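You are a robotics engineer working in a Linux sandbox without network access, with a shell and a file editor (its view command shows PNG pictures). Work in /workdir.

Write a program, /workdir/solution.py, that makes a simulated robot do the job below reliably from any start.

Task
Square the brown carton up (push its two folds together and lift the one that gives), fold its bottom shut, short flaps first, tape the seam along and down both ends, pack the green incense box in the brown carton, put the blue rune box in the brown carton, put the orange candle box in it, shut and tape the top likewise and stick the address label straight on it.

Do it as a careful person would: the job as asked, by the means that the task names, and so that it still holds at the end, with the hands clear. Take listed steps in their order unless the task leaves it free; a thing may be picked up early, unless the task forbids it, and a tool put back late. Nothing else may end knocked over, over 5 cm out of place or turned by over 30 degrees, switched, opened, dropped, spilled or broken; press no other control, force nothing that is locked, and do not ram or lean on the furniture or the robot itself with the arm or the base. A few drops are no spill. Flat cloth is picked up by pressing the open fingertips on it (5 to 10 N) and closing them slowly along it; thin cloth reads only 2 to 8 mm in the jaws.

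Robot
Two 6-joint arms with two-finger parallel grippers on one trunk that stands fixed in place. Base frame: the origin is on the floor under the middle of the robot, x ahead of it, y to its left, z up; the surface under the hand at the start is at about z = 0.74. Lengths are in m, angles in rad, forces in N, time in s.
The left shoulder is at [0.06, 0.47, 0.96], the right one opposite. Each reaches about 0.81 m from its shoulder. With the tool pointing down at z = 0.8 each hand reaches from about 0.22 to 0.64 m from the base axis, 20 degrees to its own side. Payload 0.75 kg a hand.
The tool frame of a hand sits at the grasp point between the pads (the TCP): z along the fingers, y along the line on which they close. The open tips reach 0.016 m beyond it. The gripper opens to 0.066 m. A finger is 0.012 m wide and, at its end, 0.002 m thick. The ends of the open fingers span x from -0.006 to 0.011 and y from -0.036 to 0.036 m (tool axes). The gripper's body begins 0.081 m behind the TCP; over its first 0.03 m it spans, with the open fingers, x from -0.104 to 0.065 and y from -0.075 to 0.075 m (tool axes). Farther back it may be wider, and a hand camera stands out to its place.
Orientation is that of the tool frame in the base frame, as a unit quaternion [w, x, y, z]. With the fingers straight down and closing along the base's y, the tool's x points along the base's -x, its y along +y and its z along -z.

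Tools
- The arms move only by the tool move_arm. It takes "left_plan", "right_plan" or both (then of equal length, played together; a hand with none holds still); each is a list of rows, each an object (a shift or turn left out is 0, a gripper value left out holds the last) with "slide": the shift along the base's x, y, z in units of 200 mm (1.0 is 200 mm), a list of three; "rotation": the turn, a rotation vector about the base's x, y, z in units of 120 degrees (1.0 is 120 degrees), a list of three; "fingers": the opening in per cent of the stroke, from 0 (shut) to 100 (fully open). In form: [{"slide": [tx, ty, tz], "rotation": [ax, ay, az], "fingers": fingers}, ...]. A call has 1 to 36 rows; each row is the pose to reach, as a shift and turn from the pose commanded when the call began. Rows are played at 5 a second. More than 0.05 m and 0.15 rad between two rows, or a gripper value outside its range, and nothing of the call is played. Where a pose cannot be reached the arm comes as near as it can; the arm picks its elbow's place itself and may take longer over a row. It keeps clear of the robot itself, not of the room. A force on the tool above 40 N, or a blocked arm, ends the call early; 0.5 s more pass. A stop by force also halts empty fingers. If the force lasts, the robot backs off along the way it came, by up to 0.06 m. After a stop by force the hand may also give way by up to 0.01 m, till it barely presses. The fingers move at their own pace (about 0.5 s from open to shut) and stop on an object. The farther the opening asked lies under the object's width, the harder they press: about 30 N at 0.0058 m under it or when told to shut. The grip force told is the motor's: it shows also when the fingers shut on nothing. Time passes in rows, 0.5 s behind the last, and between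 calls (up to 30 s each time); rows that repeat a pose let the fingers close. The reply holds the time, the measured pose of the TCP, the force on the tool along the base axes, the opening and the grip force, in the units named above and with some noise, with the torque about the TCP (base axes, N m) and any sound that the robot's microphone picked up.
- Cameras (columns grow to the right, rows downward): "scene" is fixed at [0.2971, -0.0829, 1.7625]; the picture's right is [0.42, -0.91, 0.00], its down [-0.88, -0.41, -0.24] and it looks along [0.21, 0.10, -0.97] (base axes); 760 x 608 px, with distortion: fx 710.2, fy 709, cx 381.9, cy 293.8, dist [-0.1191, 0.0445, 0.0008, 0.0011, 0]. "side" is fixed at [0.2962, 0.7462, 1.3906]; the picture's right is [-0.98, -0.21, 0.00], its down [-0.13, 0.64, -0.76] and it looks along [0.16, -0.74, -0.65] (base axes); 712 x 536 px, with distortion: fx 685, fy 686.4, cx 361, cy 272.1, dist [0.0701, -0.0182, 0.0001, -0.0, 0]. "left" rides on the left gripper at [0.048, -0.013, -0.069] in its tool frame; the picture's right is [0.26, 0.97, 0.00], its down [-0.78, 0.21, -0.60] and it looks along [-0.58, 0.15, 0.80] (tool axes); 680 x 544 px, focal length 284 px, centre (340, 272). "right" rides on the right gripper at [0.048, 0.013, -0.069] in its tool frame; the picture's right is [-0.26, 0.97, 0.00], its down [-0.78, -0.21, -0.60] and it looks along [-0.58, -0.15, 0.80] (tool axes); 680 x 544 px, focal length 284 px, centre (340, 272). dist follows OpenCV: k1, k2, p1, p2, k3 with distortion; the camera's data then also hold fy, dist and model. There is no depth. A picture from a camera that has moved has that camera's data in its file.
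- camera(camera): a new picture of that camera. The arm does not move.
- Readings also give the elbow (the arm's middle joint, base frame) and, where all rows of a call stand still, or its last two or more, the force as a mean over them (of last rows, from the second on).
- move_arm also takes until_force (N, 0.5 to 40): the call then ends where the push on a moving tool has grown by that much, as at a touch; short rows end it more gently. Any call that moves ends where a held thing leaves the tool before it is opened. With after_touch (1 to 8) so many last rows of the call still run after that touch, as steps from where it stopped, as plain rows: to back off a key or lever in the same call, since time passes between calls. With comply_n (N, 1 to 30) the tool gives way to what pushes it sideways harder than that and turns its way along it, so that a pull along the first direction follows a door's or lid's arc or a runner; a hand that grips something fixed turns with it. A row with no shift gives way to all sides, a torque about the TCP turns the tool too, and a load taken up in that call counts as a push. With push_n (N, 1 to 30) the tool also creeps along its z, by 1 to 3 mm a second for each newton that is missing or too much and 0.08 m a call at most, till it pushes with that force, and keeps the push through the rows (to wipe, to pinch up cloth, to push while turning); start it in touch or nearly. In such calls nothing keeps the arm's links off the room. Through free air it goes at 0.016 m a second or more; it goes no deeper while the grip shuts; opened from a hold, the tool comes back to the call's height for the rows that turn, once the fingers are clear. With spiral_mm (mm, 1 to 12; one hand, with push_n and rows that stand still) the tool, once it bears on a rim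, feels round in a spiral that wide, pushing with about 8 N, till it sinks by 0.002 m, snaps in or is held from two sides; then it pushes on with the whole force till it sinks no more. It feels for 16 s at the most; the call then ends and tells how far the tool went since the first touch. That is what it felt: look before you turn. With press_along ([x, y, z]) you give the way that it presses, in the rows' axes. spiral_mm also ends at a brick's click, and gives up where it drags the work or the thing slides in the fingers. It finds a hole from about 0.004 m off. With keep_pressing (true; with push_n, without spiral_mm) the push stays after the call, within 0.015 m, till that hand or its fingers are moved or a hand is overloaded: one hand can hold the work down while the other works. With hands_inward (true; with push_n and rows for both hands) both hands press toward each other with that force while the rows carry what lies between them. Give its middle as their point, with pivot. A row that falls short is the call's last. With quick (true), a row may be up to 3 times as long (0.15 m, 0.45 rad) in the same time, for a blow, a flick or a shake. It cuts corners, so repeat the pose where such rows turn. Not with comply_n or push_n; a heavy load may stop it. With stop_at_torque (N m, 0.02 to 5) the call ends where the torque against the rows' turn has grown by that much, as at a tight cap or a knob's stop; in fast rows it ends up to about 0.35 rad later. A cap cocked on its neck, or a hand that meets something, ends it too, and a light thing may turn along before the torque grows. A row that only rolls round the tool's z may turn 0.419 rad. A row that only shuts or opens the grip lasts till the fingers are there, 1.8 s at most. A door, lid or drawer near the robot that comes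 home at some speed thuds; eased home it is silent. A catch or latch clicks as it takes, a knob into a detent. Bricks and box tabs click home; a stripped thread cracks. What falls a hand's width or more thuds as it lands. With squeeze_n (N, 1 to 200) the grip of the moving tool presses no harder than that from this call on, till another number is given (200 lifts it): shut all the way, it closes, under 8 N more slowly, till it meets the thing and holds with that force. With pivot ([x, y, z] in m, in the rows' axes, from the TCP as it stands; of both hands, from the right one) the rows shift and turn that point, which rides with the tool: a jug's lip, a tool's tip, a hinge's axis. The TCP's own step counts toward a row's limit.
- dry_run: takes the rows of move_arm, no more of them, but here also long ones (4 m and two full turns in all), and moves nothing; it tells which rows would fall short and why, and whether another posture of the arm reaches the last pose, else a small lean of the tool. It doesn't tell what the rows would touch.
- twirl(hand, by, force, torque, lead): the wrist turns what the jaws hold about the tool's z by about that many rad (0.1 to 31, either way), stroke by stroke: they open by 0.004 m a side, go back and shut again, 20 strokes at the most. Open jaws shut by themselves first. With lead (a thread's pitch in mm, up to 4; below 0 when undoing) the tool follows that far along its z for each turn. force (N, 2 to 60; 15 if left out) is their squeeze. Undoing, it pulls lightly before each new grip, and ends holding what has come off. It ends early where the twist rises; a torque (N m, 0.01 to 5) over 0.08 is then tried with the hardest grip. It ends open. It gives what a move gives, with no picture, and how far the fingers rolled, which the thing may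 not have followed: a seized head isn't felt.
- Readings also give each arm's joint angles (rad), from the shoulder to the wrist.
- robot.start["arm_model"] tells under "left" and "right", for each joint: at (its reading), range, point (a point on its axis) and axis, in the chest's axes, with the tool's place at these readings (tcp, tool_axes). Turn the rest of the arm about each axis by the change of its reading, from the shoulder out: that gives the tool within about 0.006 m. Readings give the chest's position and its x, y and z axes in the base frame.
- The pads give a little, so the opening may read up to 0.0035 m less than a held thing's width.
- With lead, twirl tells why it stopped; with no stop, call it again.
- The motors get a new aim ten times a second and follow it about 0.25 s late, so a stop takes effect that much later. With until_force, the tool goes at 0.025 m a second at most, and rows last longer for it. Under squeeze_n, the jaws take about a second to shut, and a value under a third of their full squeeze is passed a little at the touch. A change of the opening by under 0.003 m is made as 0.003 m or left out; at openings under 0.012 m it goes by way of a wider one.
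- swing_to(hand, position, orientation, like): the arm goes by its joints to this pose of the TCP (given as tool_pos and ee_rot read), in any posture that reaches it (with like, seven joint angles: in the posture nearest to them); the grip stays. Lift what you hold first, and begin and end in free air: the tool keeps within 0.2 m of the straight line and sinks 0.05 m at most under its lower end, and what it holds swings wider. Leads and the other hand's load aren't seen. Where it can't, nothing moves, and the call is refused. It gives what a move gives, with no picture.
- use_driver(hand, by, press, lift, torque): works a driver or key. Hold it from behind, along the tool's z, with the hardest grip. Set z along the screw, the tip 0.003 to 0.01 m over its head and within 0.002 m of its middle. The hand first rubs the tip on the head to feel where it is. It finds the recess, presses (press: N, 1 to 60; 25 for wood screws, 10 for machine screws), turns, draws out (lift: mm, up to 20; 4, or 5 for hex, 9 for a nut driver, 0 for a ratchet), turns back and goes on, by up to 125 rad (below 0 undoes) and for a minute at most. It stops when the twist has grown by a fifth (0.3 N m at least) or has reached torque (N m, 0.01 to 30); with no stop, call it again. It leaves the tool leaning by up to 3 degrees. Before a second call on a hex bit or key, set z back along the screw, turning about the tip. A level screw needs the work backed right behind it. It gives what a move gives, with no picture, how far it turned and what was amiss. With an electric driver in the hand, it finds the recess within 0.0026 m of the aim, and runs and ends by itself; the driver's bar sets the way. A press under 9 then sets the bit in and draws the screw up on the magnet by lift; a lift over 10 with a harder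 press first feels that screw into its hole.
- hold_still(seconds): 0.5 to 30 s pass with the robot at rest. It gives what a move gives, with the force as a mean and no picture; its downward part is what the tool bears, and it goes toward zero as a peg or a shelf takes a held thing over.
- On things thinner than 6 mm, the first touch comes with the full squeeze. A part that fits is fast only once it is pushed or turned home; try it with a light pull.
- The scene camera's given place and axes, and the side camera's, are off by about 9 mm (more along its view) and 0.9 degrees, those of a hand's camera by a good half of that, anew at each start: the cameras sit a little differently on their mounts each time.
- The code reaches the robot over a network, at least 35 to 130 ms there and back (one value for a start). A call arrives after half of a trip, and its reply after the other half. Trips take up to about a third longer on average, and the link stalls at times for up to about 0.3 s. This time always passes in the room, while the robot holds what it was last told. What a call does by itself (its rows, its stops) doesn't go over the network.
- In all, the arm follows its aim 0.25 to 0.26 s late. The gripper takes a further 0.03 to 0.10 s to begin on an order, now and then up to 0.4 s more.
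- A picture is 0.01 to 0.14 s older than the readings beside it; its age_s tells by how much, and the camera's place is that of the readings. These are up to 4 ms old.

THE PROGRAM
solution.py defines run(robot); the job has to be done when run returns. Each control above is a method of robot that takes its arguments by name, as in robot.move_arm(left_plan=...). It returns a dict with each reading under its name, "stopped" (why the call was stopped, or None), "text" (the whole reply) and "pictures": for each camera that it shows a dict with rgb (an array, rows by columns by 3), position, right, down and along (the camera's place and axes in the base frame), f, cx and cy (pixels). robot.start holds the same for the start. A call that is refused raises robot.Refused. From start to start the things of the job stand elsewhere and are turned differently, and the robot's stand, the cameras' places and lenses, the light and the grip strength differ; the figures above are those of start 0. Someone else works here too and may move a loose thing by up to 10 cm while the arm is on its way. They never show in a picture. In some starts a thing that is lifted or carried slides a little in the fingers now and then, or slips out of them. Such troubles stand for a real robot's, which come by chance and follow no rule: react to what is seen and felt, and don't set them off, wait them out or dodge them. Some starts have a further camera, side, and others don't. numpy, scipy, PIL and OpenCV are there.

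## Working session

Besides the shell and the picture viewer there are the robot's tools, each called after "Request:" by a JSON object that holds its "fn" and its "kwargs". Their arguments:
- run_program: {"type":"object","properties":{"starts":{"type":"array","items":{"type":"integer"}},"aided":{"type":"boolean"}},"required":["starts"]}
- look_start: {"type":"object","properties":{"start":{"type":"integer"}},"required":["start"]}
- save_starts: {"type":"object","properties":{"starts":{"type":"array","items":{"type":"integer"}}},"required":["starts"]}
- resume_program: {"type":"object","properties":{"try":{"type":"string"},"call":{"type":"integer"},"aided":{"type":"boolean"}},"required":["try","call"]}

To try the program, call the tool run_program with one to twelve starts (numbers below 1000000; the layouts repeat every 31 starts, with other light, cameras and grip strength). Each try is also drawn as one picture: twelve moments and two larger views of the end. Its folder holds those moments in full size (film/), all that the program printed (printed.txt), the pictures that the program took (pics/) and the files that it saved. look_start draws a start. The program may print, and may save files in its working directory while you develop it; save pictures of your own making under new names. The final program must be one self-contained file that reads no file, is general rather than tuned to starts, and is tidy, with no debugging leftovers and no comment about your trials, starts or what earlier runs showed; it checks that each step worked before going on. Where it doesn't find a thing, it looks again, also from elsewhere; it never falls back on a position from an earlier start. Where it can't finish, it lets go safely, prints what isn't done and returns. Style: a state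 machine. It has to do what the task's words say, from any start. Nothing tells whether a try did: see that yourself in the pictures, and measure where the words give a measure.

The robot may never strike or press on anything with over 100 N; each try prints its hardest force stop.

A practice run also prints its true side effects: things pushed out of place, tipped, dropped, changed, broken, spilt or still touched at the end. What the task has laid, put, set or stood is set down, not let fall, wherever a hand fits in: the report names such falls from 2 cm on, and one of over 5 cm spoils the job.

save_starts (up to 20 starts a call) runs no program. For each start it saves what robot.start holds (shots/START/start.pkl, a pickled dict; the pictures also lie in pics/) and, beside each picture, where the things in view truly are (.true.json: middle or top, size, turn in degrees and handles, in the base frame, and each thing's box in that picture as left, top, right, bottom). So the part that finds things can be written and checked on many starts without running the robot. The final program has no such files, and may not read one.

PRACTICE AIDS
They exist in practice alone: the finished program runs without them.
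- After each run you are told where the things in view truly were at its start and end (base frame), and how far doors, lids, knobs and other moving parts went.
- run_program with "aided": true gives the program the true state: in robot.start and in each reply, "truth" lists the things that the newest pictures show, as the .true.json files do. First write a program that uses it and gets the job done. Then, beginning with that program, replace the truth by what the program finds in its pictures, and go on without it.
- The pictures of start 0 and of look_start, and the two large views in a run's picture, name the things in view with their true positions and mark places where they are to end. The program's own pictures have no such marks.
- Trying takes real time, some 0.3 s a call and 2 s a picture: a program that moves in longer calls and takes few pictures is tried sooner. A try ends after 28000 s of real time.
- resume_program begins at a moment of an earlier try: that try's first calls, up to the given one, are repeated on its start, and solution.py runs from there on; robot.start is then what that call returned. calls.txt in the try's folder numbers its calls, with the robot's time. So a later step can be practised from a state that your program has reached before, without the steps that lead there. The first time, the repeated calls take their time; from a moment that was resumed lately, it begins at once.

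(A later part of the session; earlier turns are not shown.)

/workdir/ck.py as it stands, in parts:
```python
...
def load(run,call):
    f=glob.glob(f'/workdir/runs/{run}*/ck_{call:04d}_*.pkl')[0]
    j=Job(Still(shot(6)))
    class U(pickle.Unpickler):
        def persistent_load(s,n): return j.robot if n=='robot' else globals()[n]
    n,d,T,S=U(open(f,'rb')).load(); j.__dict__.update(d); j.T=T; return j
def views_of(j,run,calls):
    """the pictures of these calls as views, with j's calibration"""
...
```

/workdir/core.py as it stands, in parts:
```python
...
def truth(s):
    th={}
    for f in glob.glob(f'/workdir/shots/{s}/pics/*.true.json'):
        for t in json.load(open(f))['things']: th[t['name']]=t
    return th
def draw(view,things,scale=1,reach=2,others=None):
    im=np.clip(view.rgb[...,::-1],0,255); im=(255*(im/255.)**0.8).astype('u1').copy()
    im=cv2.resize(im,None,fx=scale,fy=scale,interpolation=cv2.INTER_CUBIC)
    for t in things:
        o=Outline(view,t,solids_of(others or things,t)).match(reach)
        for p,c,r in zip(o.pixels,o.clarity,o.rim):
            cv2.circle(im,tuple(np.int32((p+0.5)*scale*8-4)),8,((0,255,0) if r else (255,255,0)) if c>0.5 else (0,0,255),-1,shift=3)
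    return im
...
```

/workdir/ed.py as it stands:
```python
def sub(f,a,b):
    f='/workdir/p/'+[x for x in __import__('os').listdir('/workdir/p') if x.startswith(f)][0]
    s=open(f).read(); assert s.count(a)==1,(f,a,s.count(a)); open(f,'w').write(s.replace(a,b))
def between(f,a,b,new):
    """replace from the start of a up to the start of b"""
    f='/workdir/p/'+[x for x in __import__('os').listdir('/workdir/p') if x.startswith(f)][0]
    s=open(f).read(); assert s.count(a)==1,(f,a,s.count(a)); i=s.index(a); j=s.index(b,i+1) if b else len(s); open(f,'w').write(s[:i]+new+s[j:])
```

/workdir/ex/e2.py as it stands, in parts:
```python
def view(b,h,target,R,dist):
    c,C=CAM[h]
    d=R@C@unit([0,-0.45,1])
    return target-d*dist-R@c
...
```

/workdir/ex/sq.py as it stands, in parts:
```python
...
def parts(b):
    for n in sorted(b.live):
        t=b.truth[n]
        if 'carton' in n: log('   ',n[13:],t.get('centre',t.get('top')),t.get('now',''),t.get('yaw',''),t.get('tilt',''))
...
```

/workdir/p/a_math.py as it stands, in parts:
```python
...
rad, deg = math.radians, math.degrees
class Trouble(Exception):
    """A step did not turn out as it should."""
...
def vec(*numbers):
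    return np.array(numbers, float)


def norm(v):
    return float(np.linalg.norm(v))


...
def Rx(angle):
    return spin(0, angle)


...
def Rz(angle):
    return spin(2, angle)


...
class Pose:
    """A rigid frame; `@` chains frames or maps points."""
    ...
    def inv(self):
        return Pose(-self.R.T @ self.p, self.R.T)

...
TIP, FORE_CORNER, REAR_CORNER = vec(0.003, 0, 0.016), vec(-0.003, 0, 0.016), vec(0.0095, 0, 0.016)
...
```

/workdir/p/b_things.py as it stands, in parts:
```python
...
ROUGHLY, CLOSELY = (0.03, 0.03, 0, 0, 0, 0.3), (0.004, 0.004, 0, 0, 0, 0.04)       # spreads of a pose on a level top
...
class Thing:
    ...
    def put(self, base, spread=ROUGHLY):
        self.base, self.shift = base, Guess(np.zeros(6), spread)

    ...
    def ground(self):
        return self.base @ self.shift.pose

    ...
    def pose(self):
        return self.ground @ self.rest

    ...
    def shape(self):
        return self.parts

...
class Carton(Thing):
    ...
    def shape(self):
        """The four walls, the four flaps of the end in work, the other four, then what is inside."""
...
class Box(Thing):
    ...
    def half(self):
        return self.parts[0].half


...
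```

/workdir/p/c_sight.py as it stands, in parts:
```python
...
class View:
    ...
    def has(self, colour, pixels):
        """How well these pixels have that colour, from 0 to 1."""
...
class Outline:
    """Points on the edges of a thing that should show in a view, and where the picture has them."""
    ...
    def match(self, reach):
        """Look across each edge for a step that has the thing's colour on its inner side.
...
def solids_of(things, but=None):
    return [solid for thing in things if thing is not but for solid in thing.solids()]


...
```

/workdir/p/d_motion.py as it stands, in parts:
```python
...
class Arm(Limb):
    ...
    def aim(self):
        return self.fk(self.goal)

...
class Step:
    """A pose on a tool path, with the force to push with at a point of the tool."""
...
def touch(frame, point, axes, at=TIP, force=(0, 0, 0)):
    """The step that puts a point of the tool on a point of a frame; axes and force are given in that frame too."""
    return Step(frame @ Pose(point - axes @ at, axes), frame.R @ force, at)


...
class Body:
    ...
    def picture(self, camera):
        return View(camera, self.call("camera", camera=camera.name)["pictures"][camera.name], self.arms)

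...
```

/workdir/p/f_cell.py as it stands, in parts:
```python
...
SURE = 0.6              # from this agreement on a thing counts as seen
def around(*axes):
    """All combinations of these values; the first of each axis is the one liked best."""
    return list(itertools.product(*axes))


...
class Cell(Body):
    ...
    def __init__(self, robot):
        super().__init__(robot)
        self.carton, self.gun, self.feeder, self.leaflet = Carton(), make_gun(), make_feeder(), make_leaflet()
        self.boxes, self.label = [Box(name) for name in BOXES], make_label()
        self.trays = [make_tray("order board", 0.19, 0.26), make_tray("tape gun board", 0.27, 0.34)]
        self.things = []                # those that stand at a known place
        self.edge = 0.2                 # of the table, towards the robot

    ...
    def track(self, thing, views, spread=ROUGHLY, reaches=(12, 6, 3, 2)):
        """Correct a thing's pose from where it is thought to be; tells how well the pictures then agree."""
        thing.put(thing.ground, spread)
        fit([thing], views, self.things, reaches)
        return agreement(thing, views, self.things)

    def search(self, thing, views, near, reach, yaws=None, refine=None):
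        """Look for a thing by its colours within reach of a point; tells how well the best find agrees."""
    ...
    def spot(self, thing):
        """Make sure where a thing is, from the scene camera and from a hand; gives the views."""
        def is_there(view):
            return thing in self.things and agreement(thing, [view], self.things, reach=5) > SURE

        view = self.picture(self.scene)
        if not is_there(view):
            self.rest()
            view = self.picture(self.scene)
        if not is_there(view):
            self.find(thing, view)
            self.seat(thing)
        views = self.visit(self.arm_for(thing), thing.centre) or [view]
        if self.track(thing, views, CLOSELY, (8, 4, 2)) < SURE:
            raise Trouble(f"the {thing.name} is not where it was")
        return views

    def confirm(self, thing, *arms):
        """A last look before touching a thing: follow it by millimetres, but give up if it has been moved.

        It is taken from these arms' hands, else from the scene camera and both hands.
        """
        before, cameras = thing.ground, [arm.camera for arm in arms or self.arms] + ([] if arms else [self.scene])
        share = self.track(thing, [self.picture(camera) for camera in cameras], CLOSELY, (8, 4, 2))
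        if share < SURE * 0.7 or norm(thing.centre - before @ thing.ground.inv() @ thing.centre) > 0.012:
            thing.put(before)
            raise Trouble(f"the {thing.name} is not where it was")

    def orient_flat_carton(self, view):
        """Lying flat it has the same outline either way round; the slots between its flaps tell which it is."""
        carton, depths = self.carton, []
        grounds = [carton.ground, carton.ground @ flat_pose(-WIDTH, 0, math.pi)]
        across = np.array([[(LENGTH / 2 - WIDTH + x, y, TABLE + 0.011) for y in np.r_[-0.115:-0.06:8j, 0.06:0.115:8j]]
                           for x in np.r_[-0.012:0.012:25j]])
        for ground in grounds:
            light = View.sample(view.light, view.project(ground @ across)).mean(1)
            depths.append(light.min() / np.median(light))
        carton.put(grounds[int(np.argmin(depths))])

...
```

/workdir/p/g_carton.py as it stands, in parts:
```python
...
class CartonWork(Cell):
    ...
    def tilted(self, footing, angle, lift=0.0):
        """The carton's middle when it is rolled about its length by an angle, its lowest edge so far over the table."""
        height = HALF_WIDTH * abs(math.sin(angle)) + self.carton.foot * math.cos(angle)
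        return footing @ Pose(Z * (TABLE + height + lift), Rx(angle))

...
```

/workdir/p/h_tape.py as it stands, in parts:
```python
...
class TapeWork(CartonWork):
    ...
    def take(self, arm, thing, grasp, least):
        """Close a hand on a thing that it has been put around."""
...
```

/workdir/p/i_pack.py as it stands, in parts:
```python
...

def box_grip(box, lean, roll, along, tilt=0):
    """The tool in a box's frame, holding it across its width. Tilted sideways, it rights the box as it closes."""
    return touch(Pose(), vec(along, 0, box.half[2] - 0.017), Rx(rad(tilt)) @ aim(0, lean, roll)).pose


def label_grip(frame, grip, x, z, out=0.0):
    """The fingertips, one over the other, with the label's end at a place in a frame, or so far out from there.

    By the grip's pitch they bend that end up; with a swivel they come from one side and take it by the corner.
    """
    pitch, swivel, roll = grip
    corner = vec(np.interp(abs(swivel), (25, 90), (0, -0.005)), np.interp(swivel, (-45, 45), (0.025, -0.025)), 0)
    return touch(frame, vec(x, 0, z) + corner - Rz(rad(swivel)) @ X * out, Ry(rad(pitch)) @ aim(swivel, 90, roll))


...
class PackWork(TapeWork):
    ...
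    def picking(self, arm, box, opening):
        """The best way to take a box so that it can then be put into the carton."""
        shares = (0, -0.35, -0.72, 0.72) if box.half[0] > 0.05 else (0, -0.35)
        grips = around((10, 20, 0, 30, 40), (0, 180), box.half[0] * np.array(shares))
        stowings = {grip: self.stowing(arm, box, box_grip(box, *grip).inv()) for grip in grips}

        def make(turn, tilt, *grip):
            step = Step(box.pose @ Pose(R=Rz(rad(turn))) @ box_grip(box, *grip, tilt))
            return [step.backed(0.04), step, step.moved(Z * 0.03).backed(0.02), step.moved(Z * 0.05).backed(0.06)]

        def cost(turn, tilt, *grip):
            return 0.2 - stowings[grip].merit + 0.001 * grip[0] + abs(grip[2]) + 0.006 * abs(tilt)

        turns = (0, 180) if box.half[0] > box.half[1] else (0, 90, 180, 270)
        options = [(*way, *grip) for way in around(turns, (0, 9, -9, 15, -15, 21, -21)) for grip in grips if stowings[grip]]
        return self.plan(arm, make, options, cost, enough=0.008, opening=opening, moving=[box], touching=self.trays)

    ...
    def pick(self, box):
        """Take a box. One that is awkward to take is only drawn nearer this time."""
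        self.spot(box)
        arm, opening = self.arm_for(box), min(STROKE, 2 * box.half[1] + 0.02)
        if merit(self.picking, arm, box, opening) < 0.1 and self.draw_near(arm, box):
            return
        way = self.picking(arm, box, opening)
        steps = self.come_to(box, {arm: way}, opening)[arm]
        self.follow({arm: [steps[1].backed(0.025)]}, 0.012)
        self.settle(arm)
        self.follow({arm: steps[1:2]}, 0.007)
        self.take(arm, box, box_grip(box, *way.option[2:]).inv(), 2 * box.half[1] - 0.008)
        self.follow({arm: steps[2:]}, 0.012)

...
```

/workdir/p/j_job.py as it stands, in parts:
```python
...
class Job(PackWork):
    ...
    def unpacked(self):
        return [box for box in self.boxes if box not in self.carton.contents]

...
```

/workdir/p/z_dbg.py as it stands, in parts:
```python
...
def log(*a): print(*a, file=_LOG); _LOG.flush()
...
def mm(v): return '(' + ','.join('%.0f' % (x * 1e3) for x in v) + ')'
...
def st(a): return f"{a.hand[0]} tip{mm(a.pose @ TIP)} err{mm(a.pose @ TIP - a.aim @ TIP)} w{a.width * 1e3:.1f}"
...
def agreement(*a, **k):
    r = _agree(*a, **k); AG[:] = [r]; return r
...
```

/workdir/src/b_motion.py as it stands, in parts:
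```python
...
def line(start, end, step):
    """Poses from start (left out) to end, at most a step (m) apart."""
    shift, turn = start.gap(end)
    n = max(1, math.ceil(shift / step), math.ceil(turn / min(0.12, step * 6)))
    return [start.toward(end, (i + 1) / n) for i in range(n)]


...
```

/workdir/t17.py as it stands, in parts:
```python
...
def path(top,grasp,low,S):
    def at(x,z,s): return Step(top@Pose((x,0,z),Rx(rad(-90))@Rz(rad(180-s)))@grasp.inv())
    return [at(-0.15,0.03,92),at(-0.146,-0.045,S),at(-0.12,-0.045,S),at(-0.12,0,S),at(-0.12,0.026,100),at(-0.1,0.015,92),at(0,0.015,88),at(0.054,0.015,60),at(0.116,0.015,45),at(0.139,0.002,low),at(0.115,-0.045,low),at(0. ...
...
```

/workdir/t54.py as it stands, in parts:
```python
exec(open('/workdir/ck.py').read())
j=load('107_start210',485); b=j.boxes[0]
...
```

View /workdir/v/o.png

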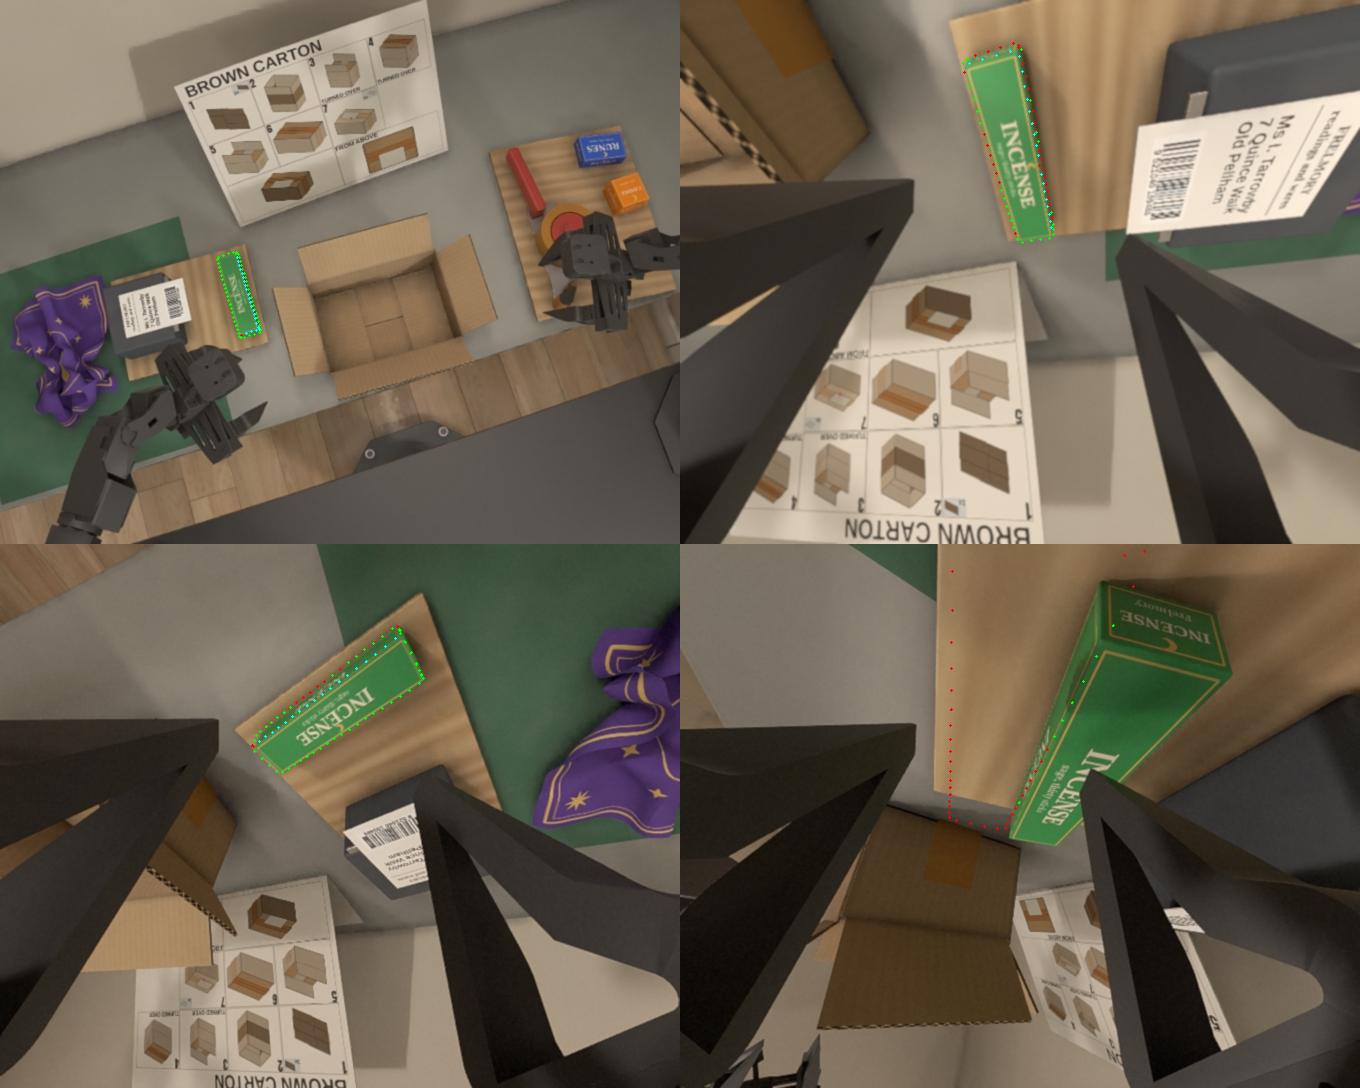

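```bash
cd /workdir && export OMP_NUM_THREADS=1 OPENBLAS_NUM_THREADS=1 && cat p/c_sight.py | sed -n '1,230p'
```

```text
# ------------------------------------------------------------------ sight

# Colours as hue (degrees) with its tolerance and a range of strength, in log ratios against neutral grey.
COLOURS = {"card": (54, 26, 0.2, 0.75), "tape": (58, 22, 0.62, 2.0), "orange": (57, 18, 0.85, 3.0),
           "red": (8, 22, 0.55, 3.0), "blue": (-112, 35, 0.35, 3.0), "green": (140, 25, 0.62, 3.0)}
SHADES = {"white": (1.26, 9), "grey": (0.65, 1.45), "dark": (-1, 0.76)}        # lightness against the table's


def soft(value, width):
    """0 well below zero, 1 well above."""
    return np.clip(0.5 + value / width, 0, 1)


class Camera:
    """A camera, and what is learnt about how it truly sits on its mount."""

    def __init__(self, name, arm=None):
        self.name, self.arm = name, arm
        scale = 0.55 if arm else 1.0
        self.error = Guess(np.zeros(6), vec(0.006, 0.006, 0.01, 0.011, 0.011, 0.011) * scale)
        self.mount = None


class View:
    """One picture, with the arms' readings at its time."""

    def __init__(self, camera, picture, arms):
        self.camera, self.readings = camera, {arm: (arm.read, arm.width) for arm in arms}
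        u, _, v = np.linalg.svd(np.column_stack([picture["right"], picture["down"], picture["along"]]))
        self.mount = Pose(picture["position"], u @ v)
        if camera.arm:
            camera.mount = self.mount = camera.arm.told.fk(camera.arm.read).inv() @ self.mount
        self.focal, self.centre = vec(picture["f"], picture.get("fy", picture["f"])), vec(picture["cx"], picture["cy"])
        self.dist = picture.get("dist", np.zeros(5))
        self.rgb = cv2.GaussianBlur(np.asarray(picture["rgb"], np.float32), (0, 0), 0.6)
        self.size = vec(self.rgb.shape[1], self.rgb.shape[0])
        self.light = self.rgb.max(axis=2) / 255
        tint = -np.diff(np.log(cv2.GaussianBlur(self.rgb, (0, 0), 0.7) + 4), axis=2)
        greyish = (np.abs(tint - (0.05, 0.13)) < (0.11, 0.22)).all(axis=2) & (self.light > 0.3) & (self.light < 0.95)
        plenty = greyish.sum() > 3000
        tint -= np.median(tint[greyish], axis=0) if plenty else np.float32((0.06, 0.12))
        self.light /= np.percentile(self.light[greyish], 40) if plenty else 0.5
        self.strength, self.hue = cv2.cartToPolar(tint[..., 0].copy(), tint[..., 1].copy(), angleInDegrees=True)
        self.masks = {}

    def guesses(self):
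        arm = self.camera.arm
        return [self.camera.error] + ([arm.offsets, arm.mounting] if arm else [])

    @property
    def pose(self):
        arm, pose = self.camera.arm, self.mount @ self.camera.error.pose
        return arm.fk(self.readings[arm][0] + arm.offsets.value) @ pose if arm else pose

    def has(self, colour, pixels):
        """How well these pixels have that colour, from 0 to 1."""
        if colour not in self.masks:
            if colour in COLOURS:
                hue, tolerance, low, high = COLOURS[colour]
                fits = (soft(tolerance - np.abs(wrap(self.hue - hue, 360)), 12) * soft(self.strength - low, 0.12)
                        * soft(high - self.strength, 0.2) * soft(self.light - 0.34, 0.16))
            else:
                low, high = SHADES[colour]
                fits = (soft(self.light - low, 0.14) * soft(high - self.light, 0.14)
                        * soft((0.4 if colour == "dark" else 0.17) - self.strength, 0.1))
            self.masks[colour] = np.uint8(fits * 255)
        return self.sample(self.masks[colour], pixels) / np.float32(255)

    def project(self, points, pose=None):
        """Pixels of points; what is behind the camera or far to its side lands far outside the picture."""
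        pose = pose or self.pose
        local = (points - pose.p) @ pose.R
        xy = local[..., :2] / np.maximum(local[..., 2:], 1e-4)
        x, y, (k1, k2, p1, p2, k3) = xy[..., 0], xy[..., 1], self.dist
        r = np.minimum(x * x + y * y, 1.3 * ((self.size / 2 / self.focal) ** 2).sum())
        gain = 1 + r * (k1 + r * (k2 + r * k3))
        bent = np.stack([x * gain + 2 * p1 * x * y + p2 * (r + 2 * x * x),
                         y * gain + 2 * p2 * x * y + p1 * (r + 2 * y * y)], -1)
        return np.clip(bent * self.focal + self.centre, -1e4, 1e4)

    def shows(self, points, pose=None):
        """Which points are in the picture and not hidden by the arms."""
        pose = pose or self.pose
        pixels = self.project(points, pose)
        free = ((pixels > 4) & (pixels < self.size - 5)).all(-1)
        rays, reach = unit(points - pose.p), np.linalg.norm(points - pose.p, axis=-1)
        for arm, (read, width) in self.readings.items():
            middles, radii = arm.cover((read + arm.offsets.value)[None], width)
            own = arm is self.camera.arm
            middles = middles[0] - (self.pose @ self.camera.error.pose.inv() if own else pose).p
            room = (middles ** 2).sum(1) - (radii + (0.002 if own else 0.006)) ** 2
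            along = rays[free] @ middles[room > 2e-4].T
            free[free] = ((along < np.sqrt(room[room > 2e-4])) | (along > reach[free][:, None])).all(1)
        return free

    @staticmethod
    def sample(image, pixels):
        return cv2.remap(image, pixels.astype(np.float32), None, cv2.INTER_LINEAR, borderMode=cv2.BORDER_REPLICATE)


class Outline:
    """Points on the edges of a thing that should show in a view, and where the picture has them."""

    def __init__(self, view, thing, others=(), parts=None, step=0.008):
        self.view, self.thing = view, thing
        solids, pose = thing.solids(), view.pose
        parts = [i for i, solid in enumerate(solids) if solid.colour] if parts is None else parts
        edges = [solids[i].edges(step) for i in parts]
        self.part = np.repeat(parts, [len(points) for points, _ in edges])
        self.local = np.vstack([points for points, _ in edges])
        along = np.vstack([directions @ solids[i].pose.R.T for i, (_, directions) in zip(parts, edges)])
        points = self.points(solids)
        solids = solids + list(others)

        def cast(targets):
            hits = [solid.hit(pose.p, unit(targets - pose.p)) for solid in solids]
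            first, index = np.argmin([depth for depth, _ in hits], axis=0), np.arange(len(targets))
            return (np.array([depth for depth, _ in hits])[first, index], np.array([n for _, n in hits])[first, index],
                    first)

        reach = np.linalg.norm(points - pose.p, axis=1)
        seen = view.shows(points, pose) & (cast(points)[0] > reach - 0.0015)
        self.keep(seen)
        points, along, reach = points[seen], along[seen], reach[seen]
        aside = unit(np.cross(points - pose.p, along)) * (reach * 1.2 / view.focal[0])[:, None]
        (depth_a, normal_a, solid_a), (depth_b, normal_b, solid_b) = cast(points + aside), cast(points - aside)
        colours, own = np.array([str(solid.colour) for solid in solids]), len(solids) - len(others)
        mine_a, mine_b = [np.isfinite(depth) & (first < own) & (colours[first] == colours[self.part])
                          for depth, first in ((depth_a, solid_a), (depth_b, solid_b))]
        step_in_depth = np.abs(np.minimum(depth_a, 9) - np.minimum(depth_b, 9)) > 0.012
        real = (mine_a != mine_b) | (mine_a & (step_in_depth | (np.abs((normal_a * normal_b).sum(1)) < 0.9)))
        self.keep(real)
        self.pixels, self.rim = view.project(points[real], pose), (mine_a != mine_b)[real]
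        tangent = unit(view.project(points[real] + along[real] * 0.001, pose) - self.pixels)
        self.normal = tangent[:, ::-1] * (1, -1)
        outward = view.project((points + aside * np.where(mine_a, -1, 1)[:, None])[real], pose) - self.pixels
        self.normal *= np.sign((self.normal * outward).sum(1))[:, None]
        self.colour, self.zoom = colours[self.part], np.maximum(1, view.focal[0] / 950 / reach[real])
        self.offset = self.clarity = np.zeros(len(self.pixels))

    def keep(self, which):
        self.part, self.local = self.part[which], self.local[which]

    def points(self, solids):
        R, p = np.array([solid.pose.R for solid in solids]), np.array([solid.pose.p for solid in solids])
        return (R[self.part] @ self.local[..., None])[..., 0] + p[self.part]

    def match(self, reach):
        """Look across each edge for a step that has the thing's colour on its inner side.

        The reach either way is in pixels or, where the edge is near the camera, in millimetres.
        """
        if not len(self.pixels):
            return self
        reach = reach * self.zoom[:, None]
        steps = np.arange(-math.ceil(reach.max()) - 3, math.ceil(reach.max()) + 4)
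        line = self.pixels[:, None] + self.normal[:, None] * steps[:, None]
        side = (self.normal[:, ::-1] * (1, -1))[:, None]
        profile = sum(View.sample(self.view.rgb, line + side * shift) for shift in (-1.5, 0, 1.5)) / 3
        change = profile[:, 2:] - profile[:, :-2]
        grey = change.mean(axis=2, keepdims=True)
        edge = np.sqrt(grey[..., 0] ** 2 + 2.5 * ((change - grey) ** 2).sum(axis=2))
        member = np.zeros(line.shape[:2])
        for colour in set(self.colour):
            member[self.colour == colour] = self.view.has(colour, line[self.colour == colour])
        inner, outer, here = member[:, :-6], member[:, 6:], edge[:, 2:-2]
        gate = np.where(self.rim[:, None], (0.1 + 0.9 * inner) * (1 - 0.7 * outer), 0.1 + 0.5 * np.maximum(inner, outer))
        peak = (here >= edge[:, 1:-3]) & (here >= edge[:, 3:-1])
        merit = peak * gate * here / (here + 10) * np.exp(-0.5 * (steps[3:-3] / reach) ** 2) * (abs(steps[3:-3]) < reach + 1)
        best, index = merit.argmax(1), np.arange(len(merit))
        before, top, after = (edge[index, best + k] for k in (1, 2, 3))
        self.offset = steps[3:-3][best] + np.clip(0.5 * (after - before) / (2 * top - before - after + 1e-6), -0.5, 0.5)
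        self.offset, self.clarity = self.offset / self.zoom, soft(merit[index, best] - 0.14, 0.14)
        return self

    def misses(self, points):
        return ((self.view.project(points) - self.pixels) * self.normal).sum(1) / self.zoom - self.offset


def solids_of(things, but=None):
    return [solid for thing in things if thing is not but for solid in thing.solids()]


def fit(sought, views, things, reaches, calibrate=False):
    """Adjust the sought things till their edges lie on those in the pictures, looking ever less far for these.

    The other things may hide parts of them. To calibrate is to adjust the arms and cameras along with them.
    """
    guesses = dict.fromkeys(guess for owner in sought + (views if calibrate else []) for guess in owner.guesses())
    sightings = list(itertools.product(views, sought))
    free = [(guess, i) for guess in guesses for i in np.flatnonzero(guess.spread)]
    spread = np.array([guess.spread[i] for guess, i in free])
    for reach in reaches:
        others = {thing: solids_of(things, thing) for thing in sought}
        outlines = [Outline(view, thing, others[thing]).match(reach) for view, thing in sightings]
        outlines = [outline for outline in outlines if len(outline.pixels) > 5]
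        sightings = [(outline.view, outline.thing) for outline in outlines]
        if not outlines:
            return
        trust = np.concatenate([o.clarity * (o.rim | (reach <= 6)) / (1 + len(o.pixels) / 60) for o in outlines])

        points = [outline.points(outline.thing.solids()) for outline in outlines]
        errors, columns = [outline.misses(p) for outline, p in zip(outlines, points)], []
        for guess, i in free:
            guess.value[i] += guess.spread[i] * 1e-3
            moved = {thing: thing.solids() for thing in {o.thing for o in outlines} if guess in thing.guesses()}
            columns.append(np.concatenate([o.misses(o.points(moved[o.thing])) if o.thing in moved else
                                           o.misses(p) if guess in o.view.guesses() else error
                                           for o, p, error in zip(outlines, points, errors)]))
            guess.value[i] -= guess.spread[i] * 1e-3
        error, move = np.concatenate(errors), np.zeros(len(free))
        J = (np.array(columns) - error).T * 1e3
        stray = np.array([guess.value[i] - guess.expected[i] for guess, i in free]) / spread
        for scale in np.geomspace(reach, max(0.7, reach / 5), 6):
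            weight = trust / (1 + ((error + J @ move) / scale) ** 2) ** 2 / max(1.0, reach / 3) ** 2
            move = -np.linalg.solve(J.T @ (J * weight[:, None]) + np.eye(len(free)), J.T @ (weight * error) + stray)
        for (guess, i), change in zip(free, move * spread):
            guess.value[i] += change


def agreement(thing, views, things, parts=None, reach=3):
    """The share of a thing's rim, as it should show in these views, that the pictures bear out."""
    outlines = [Outline(view, thing, solids_of(things, thing), parts).match(reach) for view in views]
    borne_out = sum((outline.clarity * outline.rim * (np.abs(outline.offset) < reach)).sum() for outline in outlines)
    return borne_out / max(sum(outline.rim.sum() for outline in outlines), 20)


def showing(thing, views, things, parts=None):
```

```bash
cd /workdir && export OMP_NUM_THREADS=1 OPENBLAS_NUM_THREADS=1 && cat > t57.py <<'EOF'
exec(open('/workdir/ck.py').read())
j=load('113_start226',386); b=j.boxes[0]; vs=views_of(j,'113_start226',range(387,390)); ims=[]; g=b.ground; v=vs[1]
print([np.degrees(a.offsets.value) for a in j.arms])
for th in j.things:
    t=j.T.get(th.name)
    if t and th is not j.carton: print(th.name,mm(th.centre-t['centre']),'%.2f'%agreement(th,[v],j.things))
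for sp,re in((CLOSELY,(8,4,2)),(CLOSELY,(12,6,3,2)),(ROUGHLY,(12,6,3,2)),((0.004,0.004,0.004,0,0,0.04),(8,4,2))):
    b.put(g); s=j.track(b,[v],sp,re); print(s,mm(b.pose.p-j.T[b.name]['centre']),deg(b.pose.yaw))
    ims.append(draw(v,[b],3,2,j.things)[60:780,780:1200])
cv2.imwrite('v/o.png',np.hstack(ims))
for c in (405,430):
    j=load('113_start227',c+(25 if c==405 else 22)); b=j.boxes[0]; print(b.pose.p,deg(b.pose.yaw),j.T[b.name]['centre'],[(t in j.things,t.pose.p,deg(t.pose.yaw)) for t in j.trays],j.T['order board'])
EOF
python3 t57.py
```

```text
[array([ 0.841 ,  0.6588, -0.5131, -4.3076, -1.5423,  0.585 ]), array([ 0.8313,  0.6494, -0.381 , -1.0954, -1.9111, -0.6259])]
green incense box (5,6,0) 0.44
blue rune box (9,5,0) 0.00
orange candle box (9,4,0) 0.00
label feeder (4,-5,19) 0.98
order board (4,6,0) 0.93
tape gun board (7,4,0) 0.00
0.5041156393316389 (5,4,0) 178.94035607042494
0.5148070279479097 (8,2,0) -178.8323312607493
0.4551698930154404 (9,2,0) -178.8665821100528
0.6865144242062193 (8,4,-5) -178.6784623896487
[0.4195 0.2717 0.762 ] 112.0918379793217 [0.42, 0.271, 0.762] [(True, array([0.4716, 0.3031, 0.7445]), 106.13111957452908), (True, array([ 0.4103, -0.4459,  0.7445]), -178.23328972703328)] {'name': 'order board', 'centre': [0.474, 0.3, 0.744], 'size': [0.19, 0.26, 0.009], 'yaw': -74.0, 'tilt': 0, 'foot_top_z': [0.74, 0.749]}
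[0.4198 0.2713 0.762 ] 112.08160702447316 [0.42, 0.271, 0.762] [(True, array([0.4716, 0.3031, 0.7445]), 106.13111957452908), (True, array([ 0.4103, -0.4459,  0.7445]), -178.23328972703328)] {'name': 'order board', 'centre': [0.474, 0.3, 0.744], 'size': [0.19, 0.26, 0.009], 'yaw': -74.0, 'tilt': 0, 'foot_top_z': [0.74, 0.749]}
```

View /workdir/v/o.png

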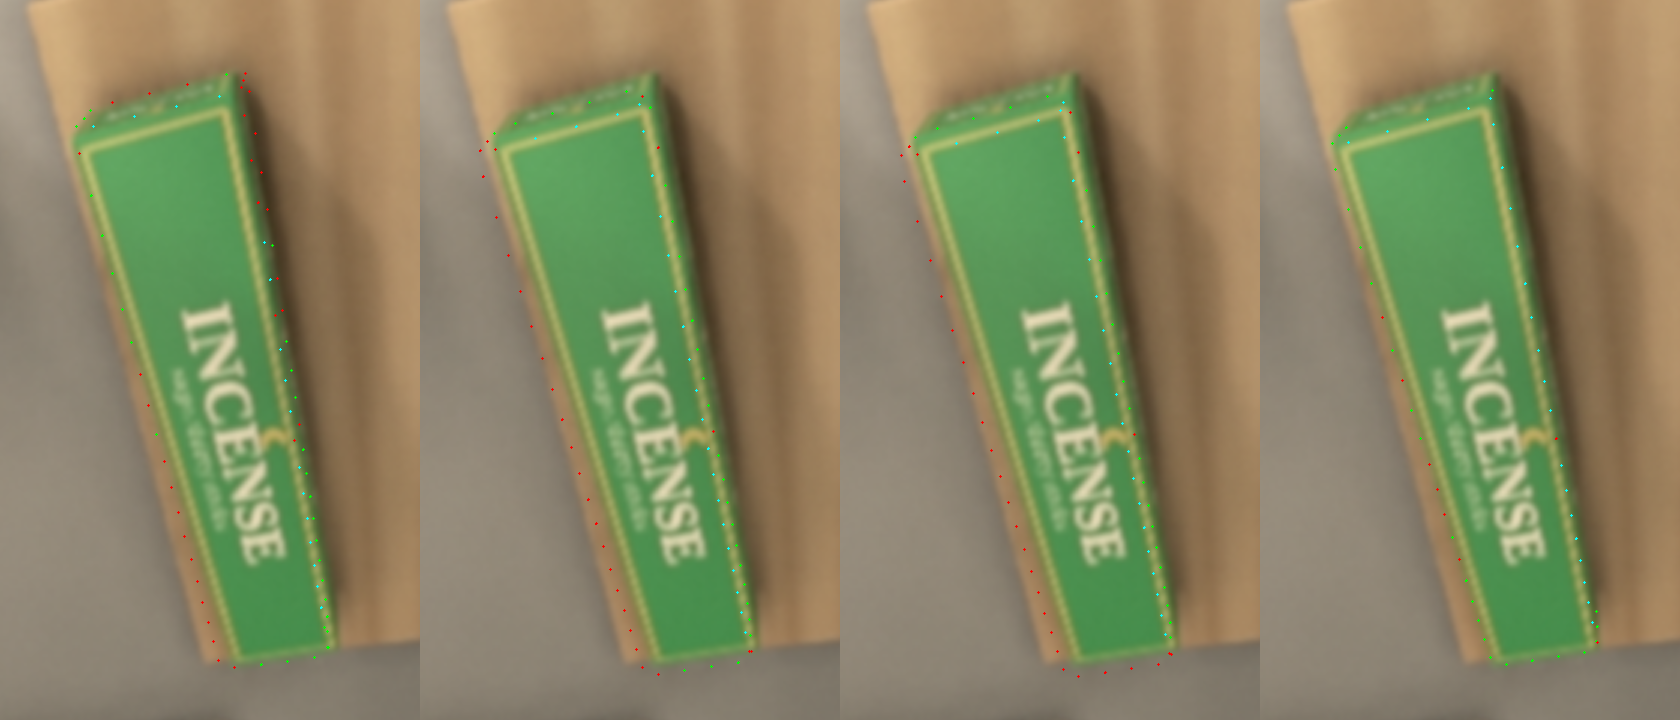

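```bash
cd /workdir && export OMP_NUM_THREADS=1 OPENBLAS_NUM_THREADS=1 && cat > t58.py <<'EOF'
import pickle,glob,collections
C=collections.Counter()
for d in sorted(glob.glob('runs/1*/')):
    try: st,rec=pickle.load(open(d+'rec.pkl','rb'))
    except Exception: continue
    for t in st.get('truth',[]):
        if 'box' in t['name']: C[t['name'],tuple(t['size'])]+=1
print(C)
EOF
python3 t58.py; cat > t57.py <<'EOF'
exec(open('/workdir/ck.py').read())
j=load('113_start226',386); b=j.boxes[0]; vs=views_of(j,'113_start226',range(387,390)); ims=[]; g=b.ground; v=vs[1]
print(b.half*2, b.parts[0].half*2)
j.track(b,[v],(0.01,0.01,0.02,0,0,0.04),(8,4,3,2,2)); print(mm(b.pose.p-j.T[b.name]['centre']),agreement(b,[v],j.things))
o=Outline(v,b,solids_of(j.things,b)).match(4)
print(np.c_[o.pixels,o.offset,o.clarity,o.rim].round(1)[o.rim][::3])
y=180; xs=np.arange(292,345,2); print(np.c_[xs,v.rgb[y,xs],v.hue[y,xs],v.strength[y,xs],v.light[y,xs]].round(1))
EOF
python3 t57.py
```

```text
Counter({('green incense box', (0.15, 0.036, 0.026)): 32, ('blue rune box', (0.085, 0.052, 0.032)): 32, ('orange candle box', (0.055, 0.055, 0.05)): 32})
[0.15  0.036 0.026] [0.15  0.036 0.026]
(13,2,-29) 0.0
[]
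[[292.  124.3 113.8  97.5 142.5   0.    0.9]
 [294.  124.2 114.1  97.4 140.5   0.    0.9]
 [296.  123.5 113.4  97.3 159.8   0.    0.9]
 [298.  121.3 110.6  95.3 192.2   0.    0.9]
 [300.  120.2 110.1  94.3 148.4   0.    0.9]
 [302.  117.9 108.8  92.9 150.9   0.    0.9]
 [304.  115.1 105.3  90.4 170.9   0.    0.9]
 [306.  111.9 102.7  87.6 153.5   0.    0.8]
 [308.  108.2  98.2  84.2  56.3   0.    0.8]
 [310.  111.6  96.9  78.8  48.1   0.1   0.8]
 [312.  135.5 108.6  79.1  51.5   0.2   1. ]
 [314.  145.2 111.   74.3  54.7   0.3   1.1]
 [316.  138.3 108.9  70.9  65.    0.3   1. ]
 [318.  116.8 112.1  61.8  95.6   0.4   0.9]
 [320.  126.  134.1  67.9 106.8   0.5   1. ]
 [322.  112.  137.4  67.9 119.5   0.6   1. ]
 [324.   65.6 122.1  57.2 138.4   0.9   0.9]
 [326.   64.  125.3  61.3 143.4   0.9   1. ]
 [328.   79.  133.5  70.9 142.4   0.7   1. ]
 [330.   84.5 136.8  75.5 142.5   0.7   1. ]
 [332.   67.  124.7  62.1 142.6   0.8   0.9]
 [334.   75.4 127.6  67.1 141.8   0.7   1. ]
 [336.   93.7 140.6  80.7 140.9   0.6   1.1]
 [338.   73.8 122.3  62.8 138.9   0.7   0.9]
 [340.   99.5 133.   77.7 134.7   0.5   1. ]
 [342.  175.6 180.6 132.6 127.5   0.2   1.4]
 [344.  205.7 200.3 155.6 123.9   0.1   1.6]]
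```

```bash
cd /workdir && export OMP_NUM_THREADS=1 OPENBLAS_NUM_THREADS=1 && sed -n '230,293p' p/c_sight.py; cat > t57.py <<'EOF'
exec(open('/workdir/ck.py').read())
j=load('113_start227',430); b=j.boxes[0]; w=j.picking(j.left,b,0.056); print(w.option,w.ease,w.room,w.price,[mm(s.pose@TIP) for s in w.steps])
st_,rec=pickle.load(open('runs/113_start227/rec.pkl','rb'))
for i in range(430,446):
    n,c,r=rec[i]
    if 'left_tool_pos' in r: j.left.take(r); print(i+1,n,mm(j.left.pose@TIP),r['left_wrist_force'],r['left_gripper_width'],r.get('stopped') and 'STOP',[mm(j.left.pose@(TIP+Y*s*r['left_gripper_width']/2)) for s in(1,-1)])
    else: print(i+1,n,c)
EOF
python3 t57.py; grep -n "def take(self, arm" -A26 p/h_tape.py; grep -n "^TIP\|CORNER =\|^FINGER_BALLS\|^FINGERTIPS" -A1 p/a_math.py
```

```text
def showing(thing, views, things, parts=None):
    """A score for comparing guesses: it grows with each edge point that is found and falls with each that is not."""
    outlines = [Outline(view, thing, solids_of(things, thing), parts).match(5) for view in views]
    return sum(((o.clarity * np.exp(-(o.offset / 6) ** 2) - 0.35) * (0.6 + 0.4 * o.rim)).sum() for o in outlines)


def from_above(view, middle, half, z, cell):
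    """The points of a level square, rows along x and columns along y, and their pixels."""
    ticks = np.arange(-round(half / cell), round(half / cell) + 1) * cell
    points = np.stack(np.broadcast_arrays(middle[0] + ticks[:, None], middle[1] + ticks, z), -1)
    return points, view.project(points)


def table_edge(view, cell=0.005):
    """How far ahead of the robot the grey of the table begins."""
    points, pixels = from_above(view, (0.3, 0), 0.6, TABLE, cell)
    grey, shown = view.has("grey", pixels), view.shows(points)
    rise = ((grey[4:] - grey[:-4]) * shown[4:] * shown[:-4]).sum(1)
    ahead = points[2:-2, 0, 0]
    return ahead[np.argmax(np.convolve(rise, np.ones(3), "same") * (ahead > 0.17) * (ahead < 0.43))]


def candidates(thing, view, around, reach, yaws, others, edge, count=3, cell=0.004):
    """Ground poses within reach of a point at which the thing's colours best cover those of the picture.

    What other solids cover, or lies off the table's edge, counts neither way.
    """
    solids = [solid.placed(thing.rest) for solid in thing.shape() if solid.colour]
    corners = [solid.corners() for solid in solids]
    pivot = np.vstack(corners).mean(0) * (1, 1, 0)
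    level, eye = np.vstack(corners)[:, 2].mean(), view.pose.p
    size = max(np.linalg.norm((points - pivot)[:, :2], axis=1).max() for points in corners) * 1.4 + 0.03
    points, pixels = from_above(view, around, reach + size, level, cell)
    free = np.ones(view.light.shape, np.uint8)
    for solid in others:
        cv2.fillConvexPoly(free, cv2.convexHull(np.int32(view.project(solid.corners()))), 0)
    on_table = points[..., 0] + (points[..., 0] - eye[0]) * (level - TABLE) / (eye[2] - level) > edge
    shown = view.shows(points) * on_table * View.sample(free, pixels)
    side, colours = 2 * round(size / cell) + 1, [solid.colour for solid in solids]
    maps = {colour: (shown * (2 * view.has(colour, pixels) - 1)).astype(np.float32) for colour in colours}
    scores = []
    for yaw in yaws:
        stamp = np.zeros((side, side), np.uint8)
        for k in np.argsort([points[:, 2].max() for points in corners]):
            placed = (corners[k] - pivot) @ Rz(yaw).T + (around[0], around[1], 0)
            cast = eye + (placed - eye) * ((level - eye[2]) / (placed[:, 2:] - eye[2]))
            hull = cv2.convexHull(np.int32(((cast[:, :2] - around[:2]) / cell + side // 2)[:, ::-1] * 8))
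            cv2.fillConvexPoly(stamp, hull, list(maps).index(colours[k]) + 1, shift=3)
        ring = (cv2.dilate(stamp, np.ones((7, 7), np.uint8)) > 0) & (stamp == 0)
        score = 0
        for k, image in enumerate(maps.values()):
            inside = stamp == k + 1
            kernel = (inside - 0.5 * ring * inside.sum() / ring.sum()) / np.count_nonzero(stamp)
            score = score + cv2.matchTemplate(image, kernel.astype(np.float32), cv2.TM_CCORR) / 1.5
        scores.append(score)
    scores, found = np.array(scores), []
    offsets = (np.arange(scores.shape[1]) - scores.shape[1] // 2) * cell
    for _ in range(count):
        k, i, j = np.unravel_index(scores.argmax(), scores.shape)
        ground = flat_pose(around[0] + offsets[i], around[1] + offsets[j], yaws[k]) @ Pose(-pivot)
        found.append((float(scores[k, i, j]), ground))
        alike = np.abs(wrap(np.asarray(yaws) - yaws[k], thing.symmetry)) < 0.4
        scores[alike, max(0, i - 8):i + 9, max(0, j - 8):j + 9] = -9
    return found
(180, 21, 40, 0, np.float64(0.0)) 0.17059598047386038 1.0224625208549587 0.3699947109543775 ['(400,291,787)', '(419,272,758)', '(410,282,802)', '(390,301,851)']
431 camera scene
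432 move_arm (466,179,1083) [-5.4, 3.7, 0.4] 0.066 None ['(490,201,1090)', '(442,158,1076)']
433 swing_to (507,239,1060) [-4.0, 3.2, 0.1] 0.066 None ['(522,267,1068)', '(491,211,1053)']
434 swing_to (507,255,1045) [-4.1, 3.6, -0.6] 0.066 None ['(521,284,1052)', '(492,226,1037)']
435 move_arm (370,290,921) [-3.6, 1.0, 1.2] 0.066 None ['(386,319,921)', '(354,261,921)']
436 camera left
437 move_arm (397,371,876) [2.0, -0.8, 3.9] 0.0561 None ['(417,387,887)', '(376,355,865)']
438 swing_to (386,334,808) [0.9, -1.9, 1.8] 0.0561 None ['(410,343,820)', '(362,325,797)']
439 move_arm (397,293,786) [-4.4, 2.9, 4.4] 0.0561 None ['(422,302,796)', '(373,283,776)']
440 camera left
441 move_arm (407,282,776) [-4.1, 2.7, 5.1] 0.0561 None ['(431,292,786)', '(383,273,766)']
442 move_arm (414,277,767) [0.1, 0.7, 0.8] 0.0561 STOP ['(439,286,777)', '(390,267,757)']
443 move_arm (417,278,769) [1.4, 1.3, -4.6] 0.066 None ['(445,290,781)', '(389,266,757)']
444 move_arm (392,300,845) [5.4, -1.8, -4.9] 0.066 None ['(420,311,858)', '(364,288,833)']
445 swing_to (391,300,852) [5.7, -1.9, -4.8] 0.066 None ['(420,312,865)', '(363,289,840)']
446 move_arm (391,301,852) [5.0, -1.1, -3.5] 0.066 None ['(420,312,865)', '(363,289,840)']
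116:    def take(self, arm, thing, grasp, least):
117-        """Close a hand on a thing that it has been put around."""
118-        self.grip([arm], 0)
119-        if arm.width < least:
120-            raise Trouble(f"the {arm.hand} hand has missed the {thing.name}")
121-        arm.carry(thing, grasp)
122-        arm.origin = arm.aim
123-        self.things = [other for other in self.things if other is not thing]
124-
125-    def release(self, arm, opening):
126-        arm.carry(None)
127-        self.grip([arm], opening)
128-
129-    # -------------------------------------------------------------- the gun
130-
131-    def carry_gun(self, goal):
132-        """Take the gun to a posture so that its weight twists it least between the pads.
133-
134-        If need be, the wrist turns over on the way while it is nearly straight and the forearm nearly level.
135-        """
136-        arm = self.right
137-        start, detours = arm.goal, [[]]
138-        for lift, pitch, share in around((0.3, 0, 0.6, -0.3), (0, 0.15, 0.3, -0.15), (0.5, 0, 1)):
139-            level = (start[0] + (goal[0] - start[0]) * share, lift, math.pi / 2 - lift - pitch)
140-            detours.append([vec(*level, q[3], math.copysign(0.25, q[4]), q[5]) for q in (start, goal)])
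141-
142-        def cost(vias):
154:TIP, FORE_CORNER, REAR_CORNER = vec(0.003, 0, 0.016), vec(-0.003, 0, 0.016), vec(0.0095, 0, 0.016)
155-
--
157:FINGER_BALLS = np.array([(x, r, z, r) for z, r, across in (
158-    (13.5, 2.5, (-1, 7)), (5, 3.5, (-3.5, 9)), (-5, 5, (-6, 10)), (-17, 7.5, (-8, 11)), (-33, 10.5, (-11, 12)),
--
163:FINGERTIPS = 20         # so many of an arm's first balls make up the fingers' free ends
164-
```

```bash
cd /workdir && export OMP_NUM_THREADS=1 OPENBLAS_NUM_THREADS=1 && cat > e1.py <<'EOF'
from ed import *
sub('c_', '''SHADES = {''', '''PRINTED = ("green", "blue", "orange")        # the boxes have a line of another colour just inside their rims
SHADES = {''')
between('c_', '''        member = np.zeros(line.shape[:2])''', '''        gate = np.where(self.rim''', '''        member, deeper = np.zeros((2,) + line.shape[:2])
        for colour in set(self.colour):
            which = self.colour == colour
            member[which] = self.view.has(colour, line[which])
            if colour in PRINTED:
                deeper[which] = self.view.has(colour, line[which] - 3 * self.normal[which, None])
        inner, outer, here = np.maximum(member, 0.6 * deeper)[:, :-6], member[:, 6:], edge[:, 2:-2]
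''')
sub('f_', "if self.track(thing, views, CLOSELY, (8, 4, 2)) < SURE:", "if self.track(thing, views, CLOSELY, (8, 4, 2)) < SURE * 0.7:")
between('f_', '''        before, cameras = thing.ground, [arm.camera''', '''    def orient_flat_carton''', '''        views = [self.picture(camera) for camera in [arm.camera for arm in arms] or [self.scene] + [arm.camera for arm in self.arms]]
        before, centre = thing.ground, thing.centre
        share = self.track(thing, views, CLOSELY, (8, 4, 2))
        here, moved = thing.ground, share < SURE * 0.7 or norm(thing.centre - centre) > 0.012
        if not moved and (arms or share < 0.7):
            elsewhere = self.search(thing, views, centre, 0.11, here.yaw + np.radians(np.r_[-24:25:8]))
            moved = elsewhere > share + 0.05 and norm(thing.centre - centre) > 0.018
        thing.put(before if moved else here)
        if moved:
            raise Trouble(f"the {thing.name} is not where it was")

''')
between('i_', "def box_grip(", "def label_grip(", '''def box_grip(box, tilt, lean, roll, along):
    """The tool in a box's frame, holding it across its width, high enough for the open fingers to have come in tilted."""
    lowest = 0.005 + (box.half[1] + 0.01) * math.sin(rad(abs(tilt))) + 0.0065 * math.sin(rad(lean))
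    return touch(Pose(), vec(along, 0, max(box.half[2] - 0.017, lowest - box.half[2])), aim(0, lean, roll)).pose


''')
sub('i_', "box_grip(box, *grip).inv()) for grip in grips}", "box_grip(box, 0, *grip).inv()) for grip in grips}")
sub('i_', '''            step = Step(box.pose @ Pose(R=Rz(rad(turn))) @ box_grip(box, *grip, tilt))
''', '''            tool = box_grip(box, tilt, *grip)
            step = touch(box.pose @ Pose(R=Rz(rad(turn))), tool @ TIP, Rx(rad(tilt)) @ tool.R)
''')
sub('i_', '''        options = [(*way, *grip) for way in around(turns, (0, 9, -9, 15, -15, 21, -21)) for grip in grips if stowings[grip]]
''', '''        tilts = (0, 9, -9, 16, -16) + ((22, -22) if box.half[2] > 0.02 else ())
        options = [(*way, *grip) for way in around(turns, tilts) for grip in grips if stowings[grip]]
''')
sub('i_', '''"""The best way to take a box so that it can then be put into the carton."""''', '''"""The best way to take a box so that it can then be put into the carton. A tilted hand tips it as it closes."""''')
sub('i_', "box_grip(box, *way.option[2:]).inv()", "box_grip(box, *way.option[1:]).inv()")
EOF
python3 e1.py; cat > t57.py <<'EOF'
exec(open('/workdir/ck.py').read())
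import re
j=load('113_start226',386); b=j.boxes[0]; vs=views_of(j,'113_start226',range(387,390)); print(j.track(b,vs[1:],CLOSELY,(8,4,2)),mm(b.pose.p-j.T[b.name]['centre']))
for run in sorted(glob.glob('runs/113_*')+glob.glob('runs/107_*')):
    run=os.path.basename(run); L=[l.split() for l in open(f'runs/{run}/log.txt') if re.match(r'\d+ [A-Z]',l)]; st_,rec=pickle.load(open(f'runs/{run}/rec.pkl','rb')); out=[]
    for l,nx in zip(L,L[1:]):
        if l[1] not in('PICK',) or len(out)>3: continue
        a,e=int(l[0]),int(nx[0]); cams=[i+1 for i in range(a,e) if rec[i][0]=='camera' and rec[i][1]!='scene']
        if len(cams)<2: continue
        j=load(run,a); b=j.unpacked[0]; v1,v2=views_of(j,run,cams[-2:])
        if b not in j.things or agreement(b,[v1],j.things,reach=6)<0.3: j.search(b,[v1],b.centre,0.2); j.things+=[b]*(b not in j.things)
        s1=j.track(b,[v1],CLOSELY,(8,4,2)); c=b.centre; s2=j.track(b,[v2],CLOSELY,(8,4,2)); d=norm(b.centre-c); t=time.time()
        s3=j.search(b,[v2],c,0.11,b.ground.yaw+np.radians(np.r_[-24:25:8])); tr=v2.truth.get(b.name)
        out.append(f'{b.name[0]} {s1:.2f} {s2:.2f}/{d*1e3:.0f} {s3:.2f}/{norm(b.centre-c)*1e3:.0f} T{norm(c-tr["centre"])*1e3 if tr else -1:.0f}')
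    print(run[4:],' | '.join(out),flush=True)
EOF
python3 t57.py
```

```text
0.8311393752210794 (5,3,0)
start158 g 1.00 1.00/2 0.96/3 T7 | b 0.98 1.00/1 1.00/1 T3 | o 0.90 1.00/1 1.00/1 T4
start159 g 0.95 1.00/1 1.00/2 T5 | b 0.98 1.00/1 1.00/1 T5 | o 0.97 1.00/1 1.00/1 T5
start161 g 0.99 1.00/2 1.00/3 T2 | b 1.00 1.00/1 1.00/1 T4 | o 0.93 1.00/0 1.00/0 T4
start163 g 0.95 0.93/1 1.00/3 T3 | b 1.00 1.00/1 1.00/1 T4 | o 1.00 1.00/1 1.00/1 T5
start186 g 0.80 0.91/3 0.85/3 T6 | b 0.94 1.00/2 1.00/4 T2 | o 0.99 1.00/1 1.00/1 T3
start207 g 0.99 1.00/1 0.98/2 T4 | b 1.00 1.00/2 1.00/2 T2 | o 1.00 1.00/1 1.00/1 T2
start210 g 0.98 0.01/0 0.55/84 T74
start219 g 0.99 1.00/1 1.00/1 T3 | b 1.00 1.00/1 1.00/1 T3 | b 1.00 1.00/0 1.00/0 T4 | o 1.00 1.00/2 1.00/2 T3
start226 
start227 g 0.97 0.44/1 0.94/42 T42 | g 0.31 0.62/0 0.70/43 T40 | g 0.98 0.91/2 0.92/2 T3 | g 0.96 0.93/2 0.94/2 T2
start228 g 0.99 1.00/2 1.00/2 T8 | b 1.00 1.00/1 1.00/1 T5 | o 0.98 1.00/2 1.00/2 T5 | o 1.00 1.00/2 1.00/2 T6
start230 g 0.97 1.00/2 1.00/2 T6 | b 1.00 1.00/1 1.00/1 T3 | o 0.84 1.00/0 1.00/0 T2
start231 g 0.93 0.95/0 0.84/1 T0 | b 0.98 0.08/1 0.78/59 T54 | b 1.00 1.00/1 1.00/1 T1 | o 1.00 1.00/1 1.00/1 T1
start233 g 0.96 1.00/1 1.00/3 T4 | b 1.00 1.00/2 1.00/2 T5 | o 1.00 1.00/1 1.00/1 T5
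```

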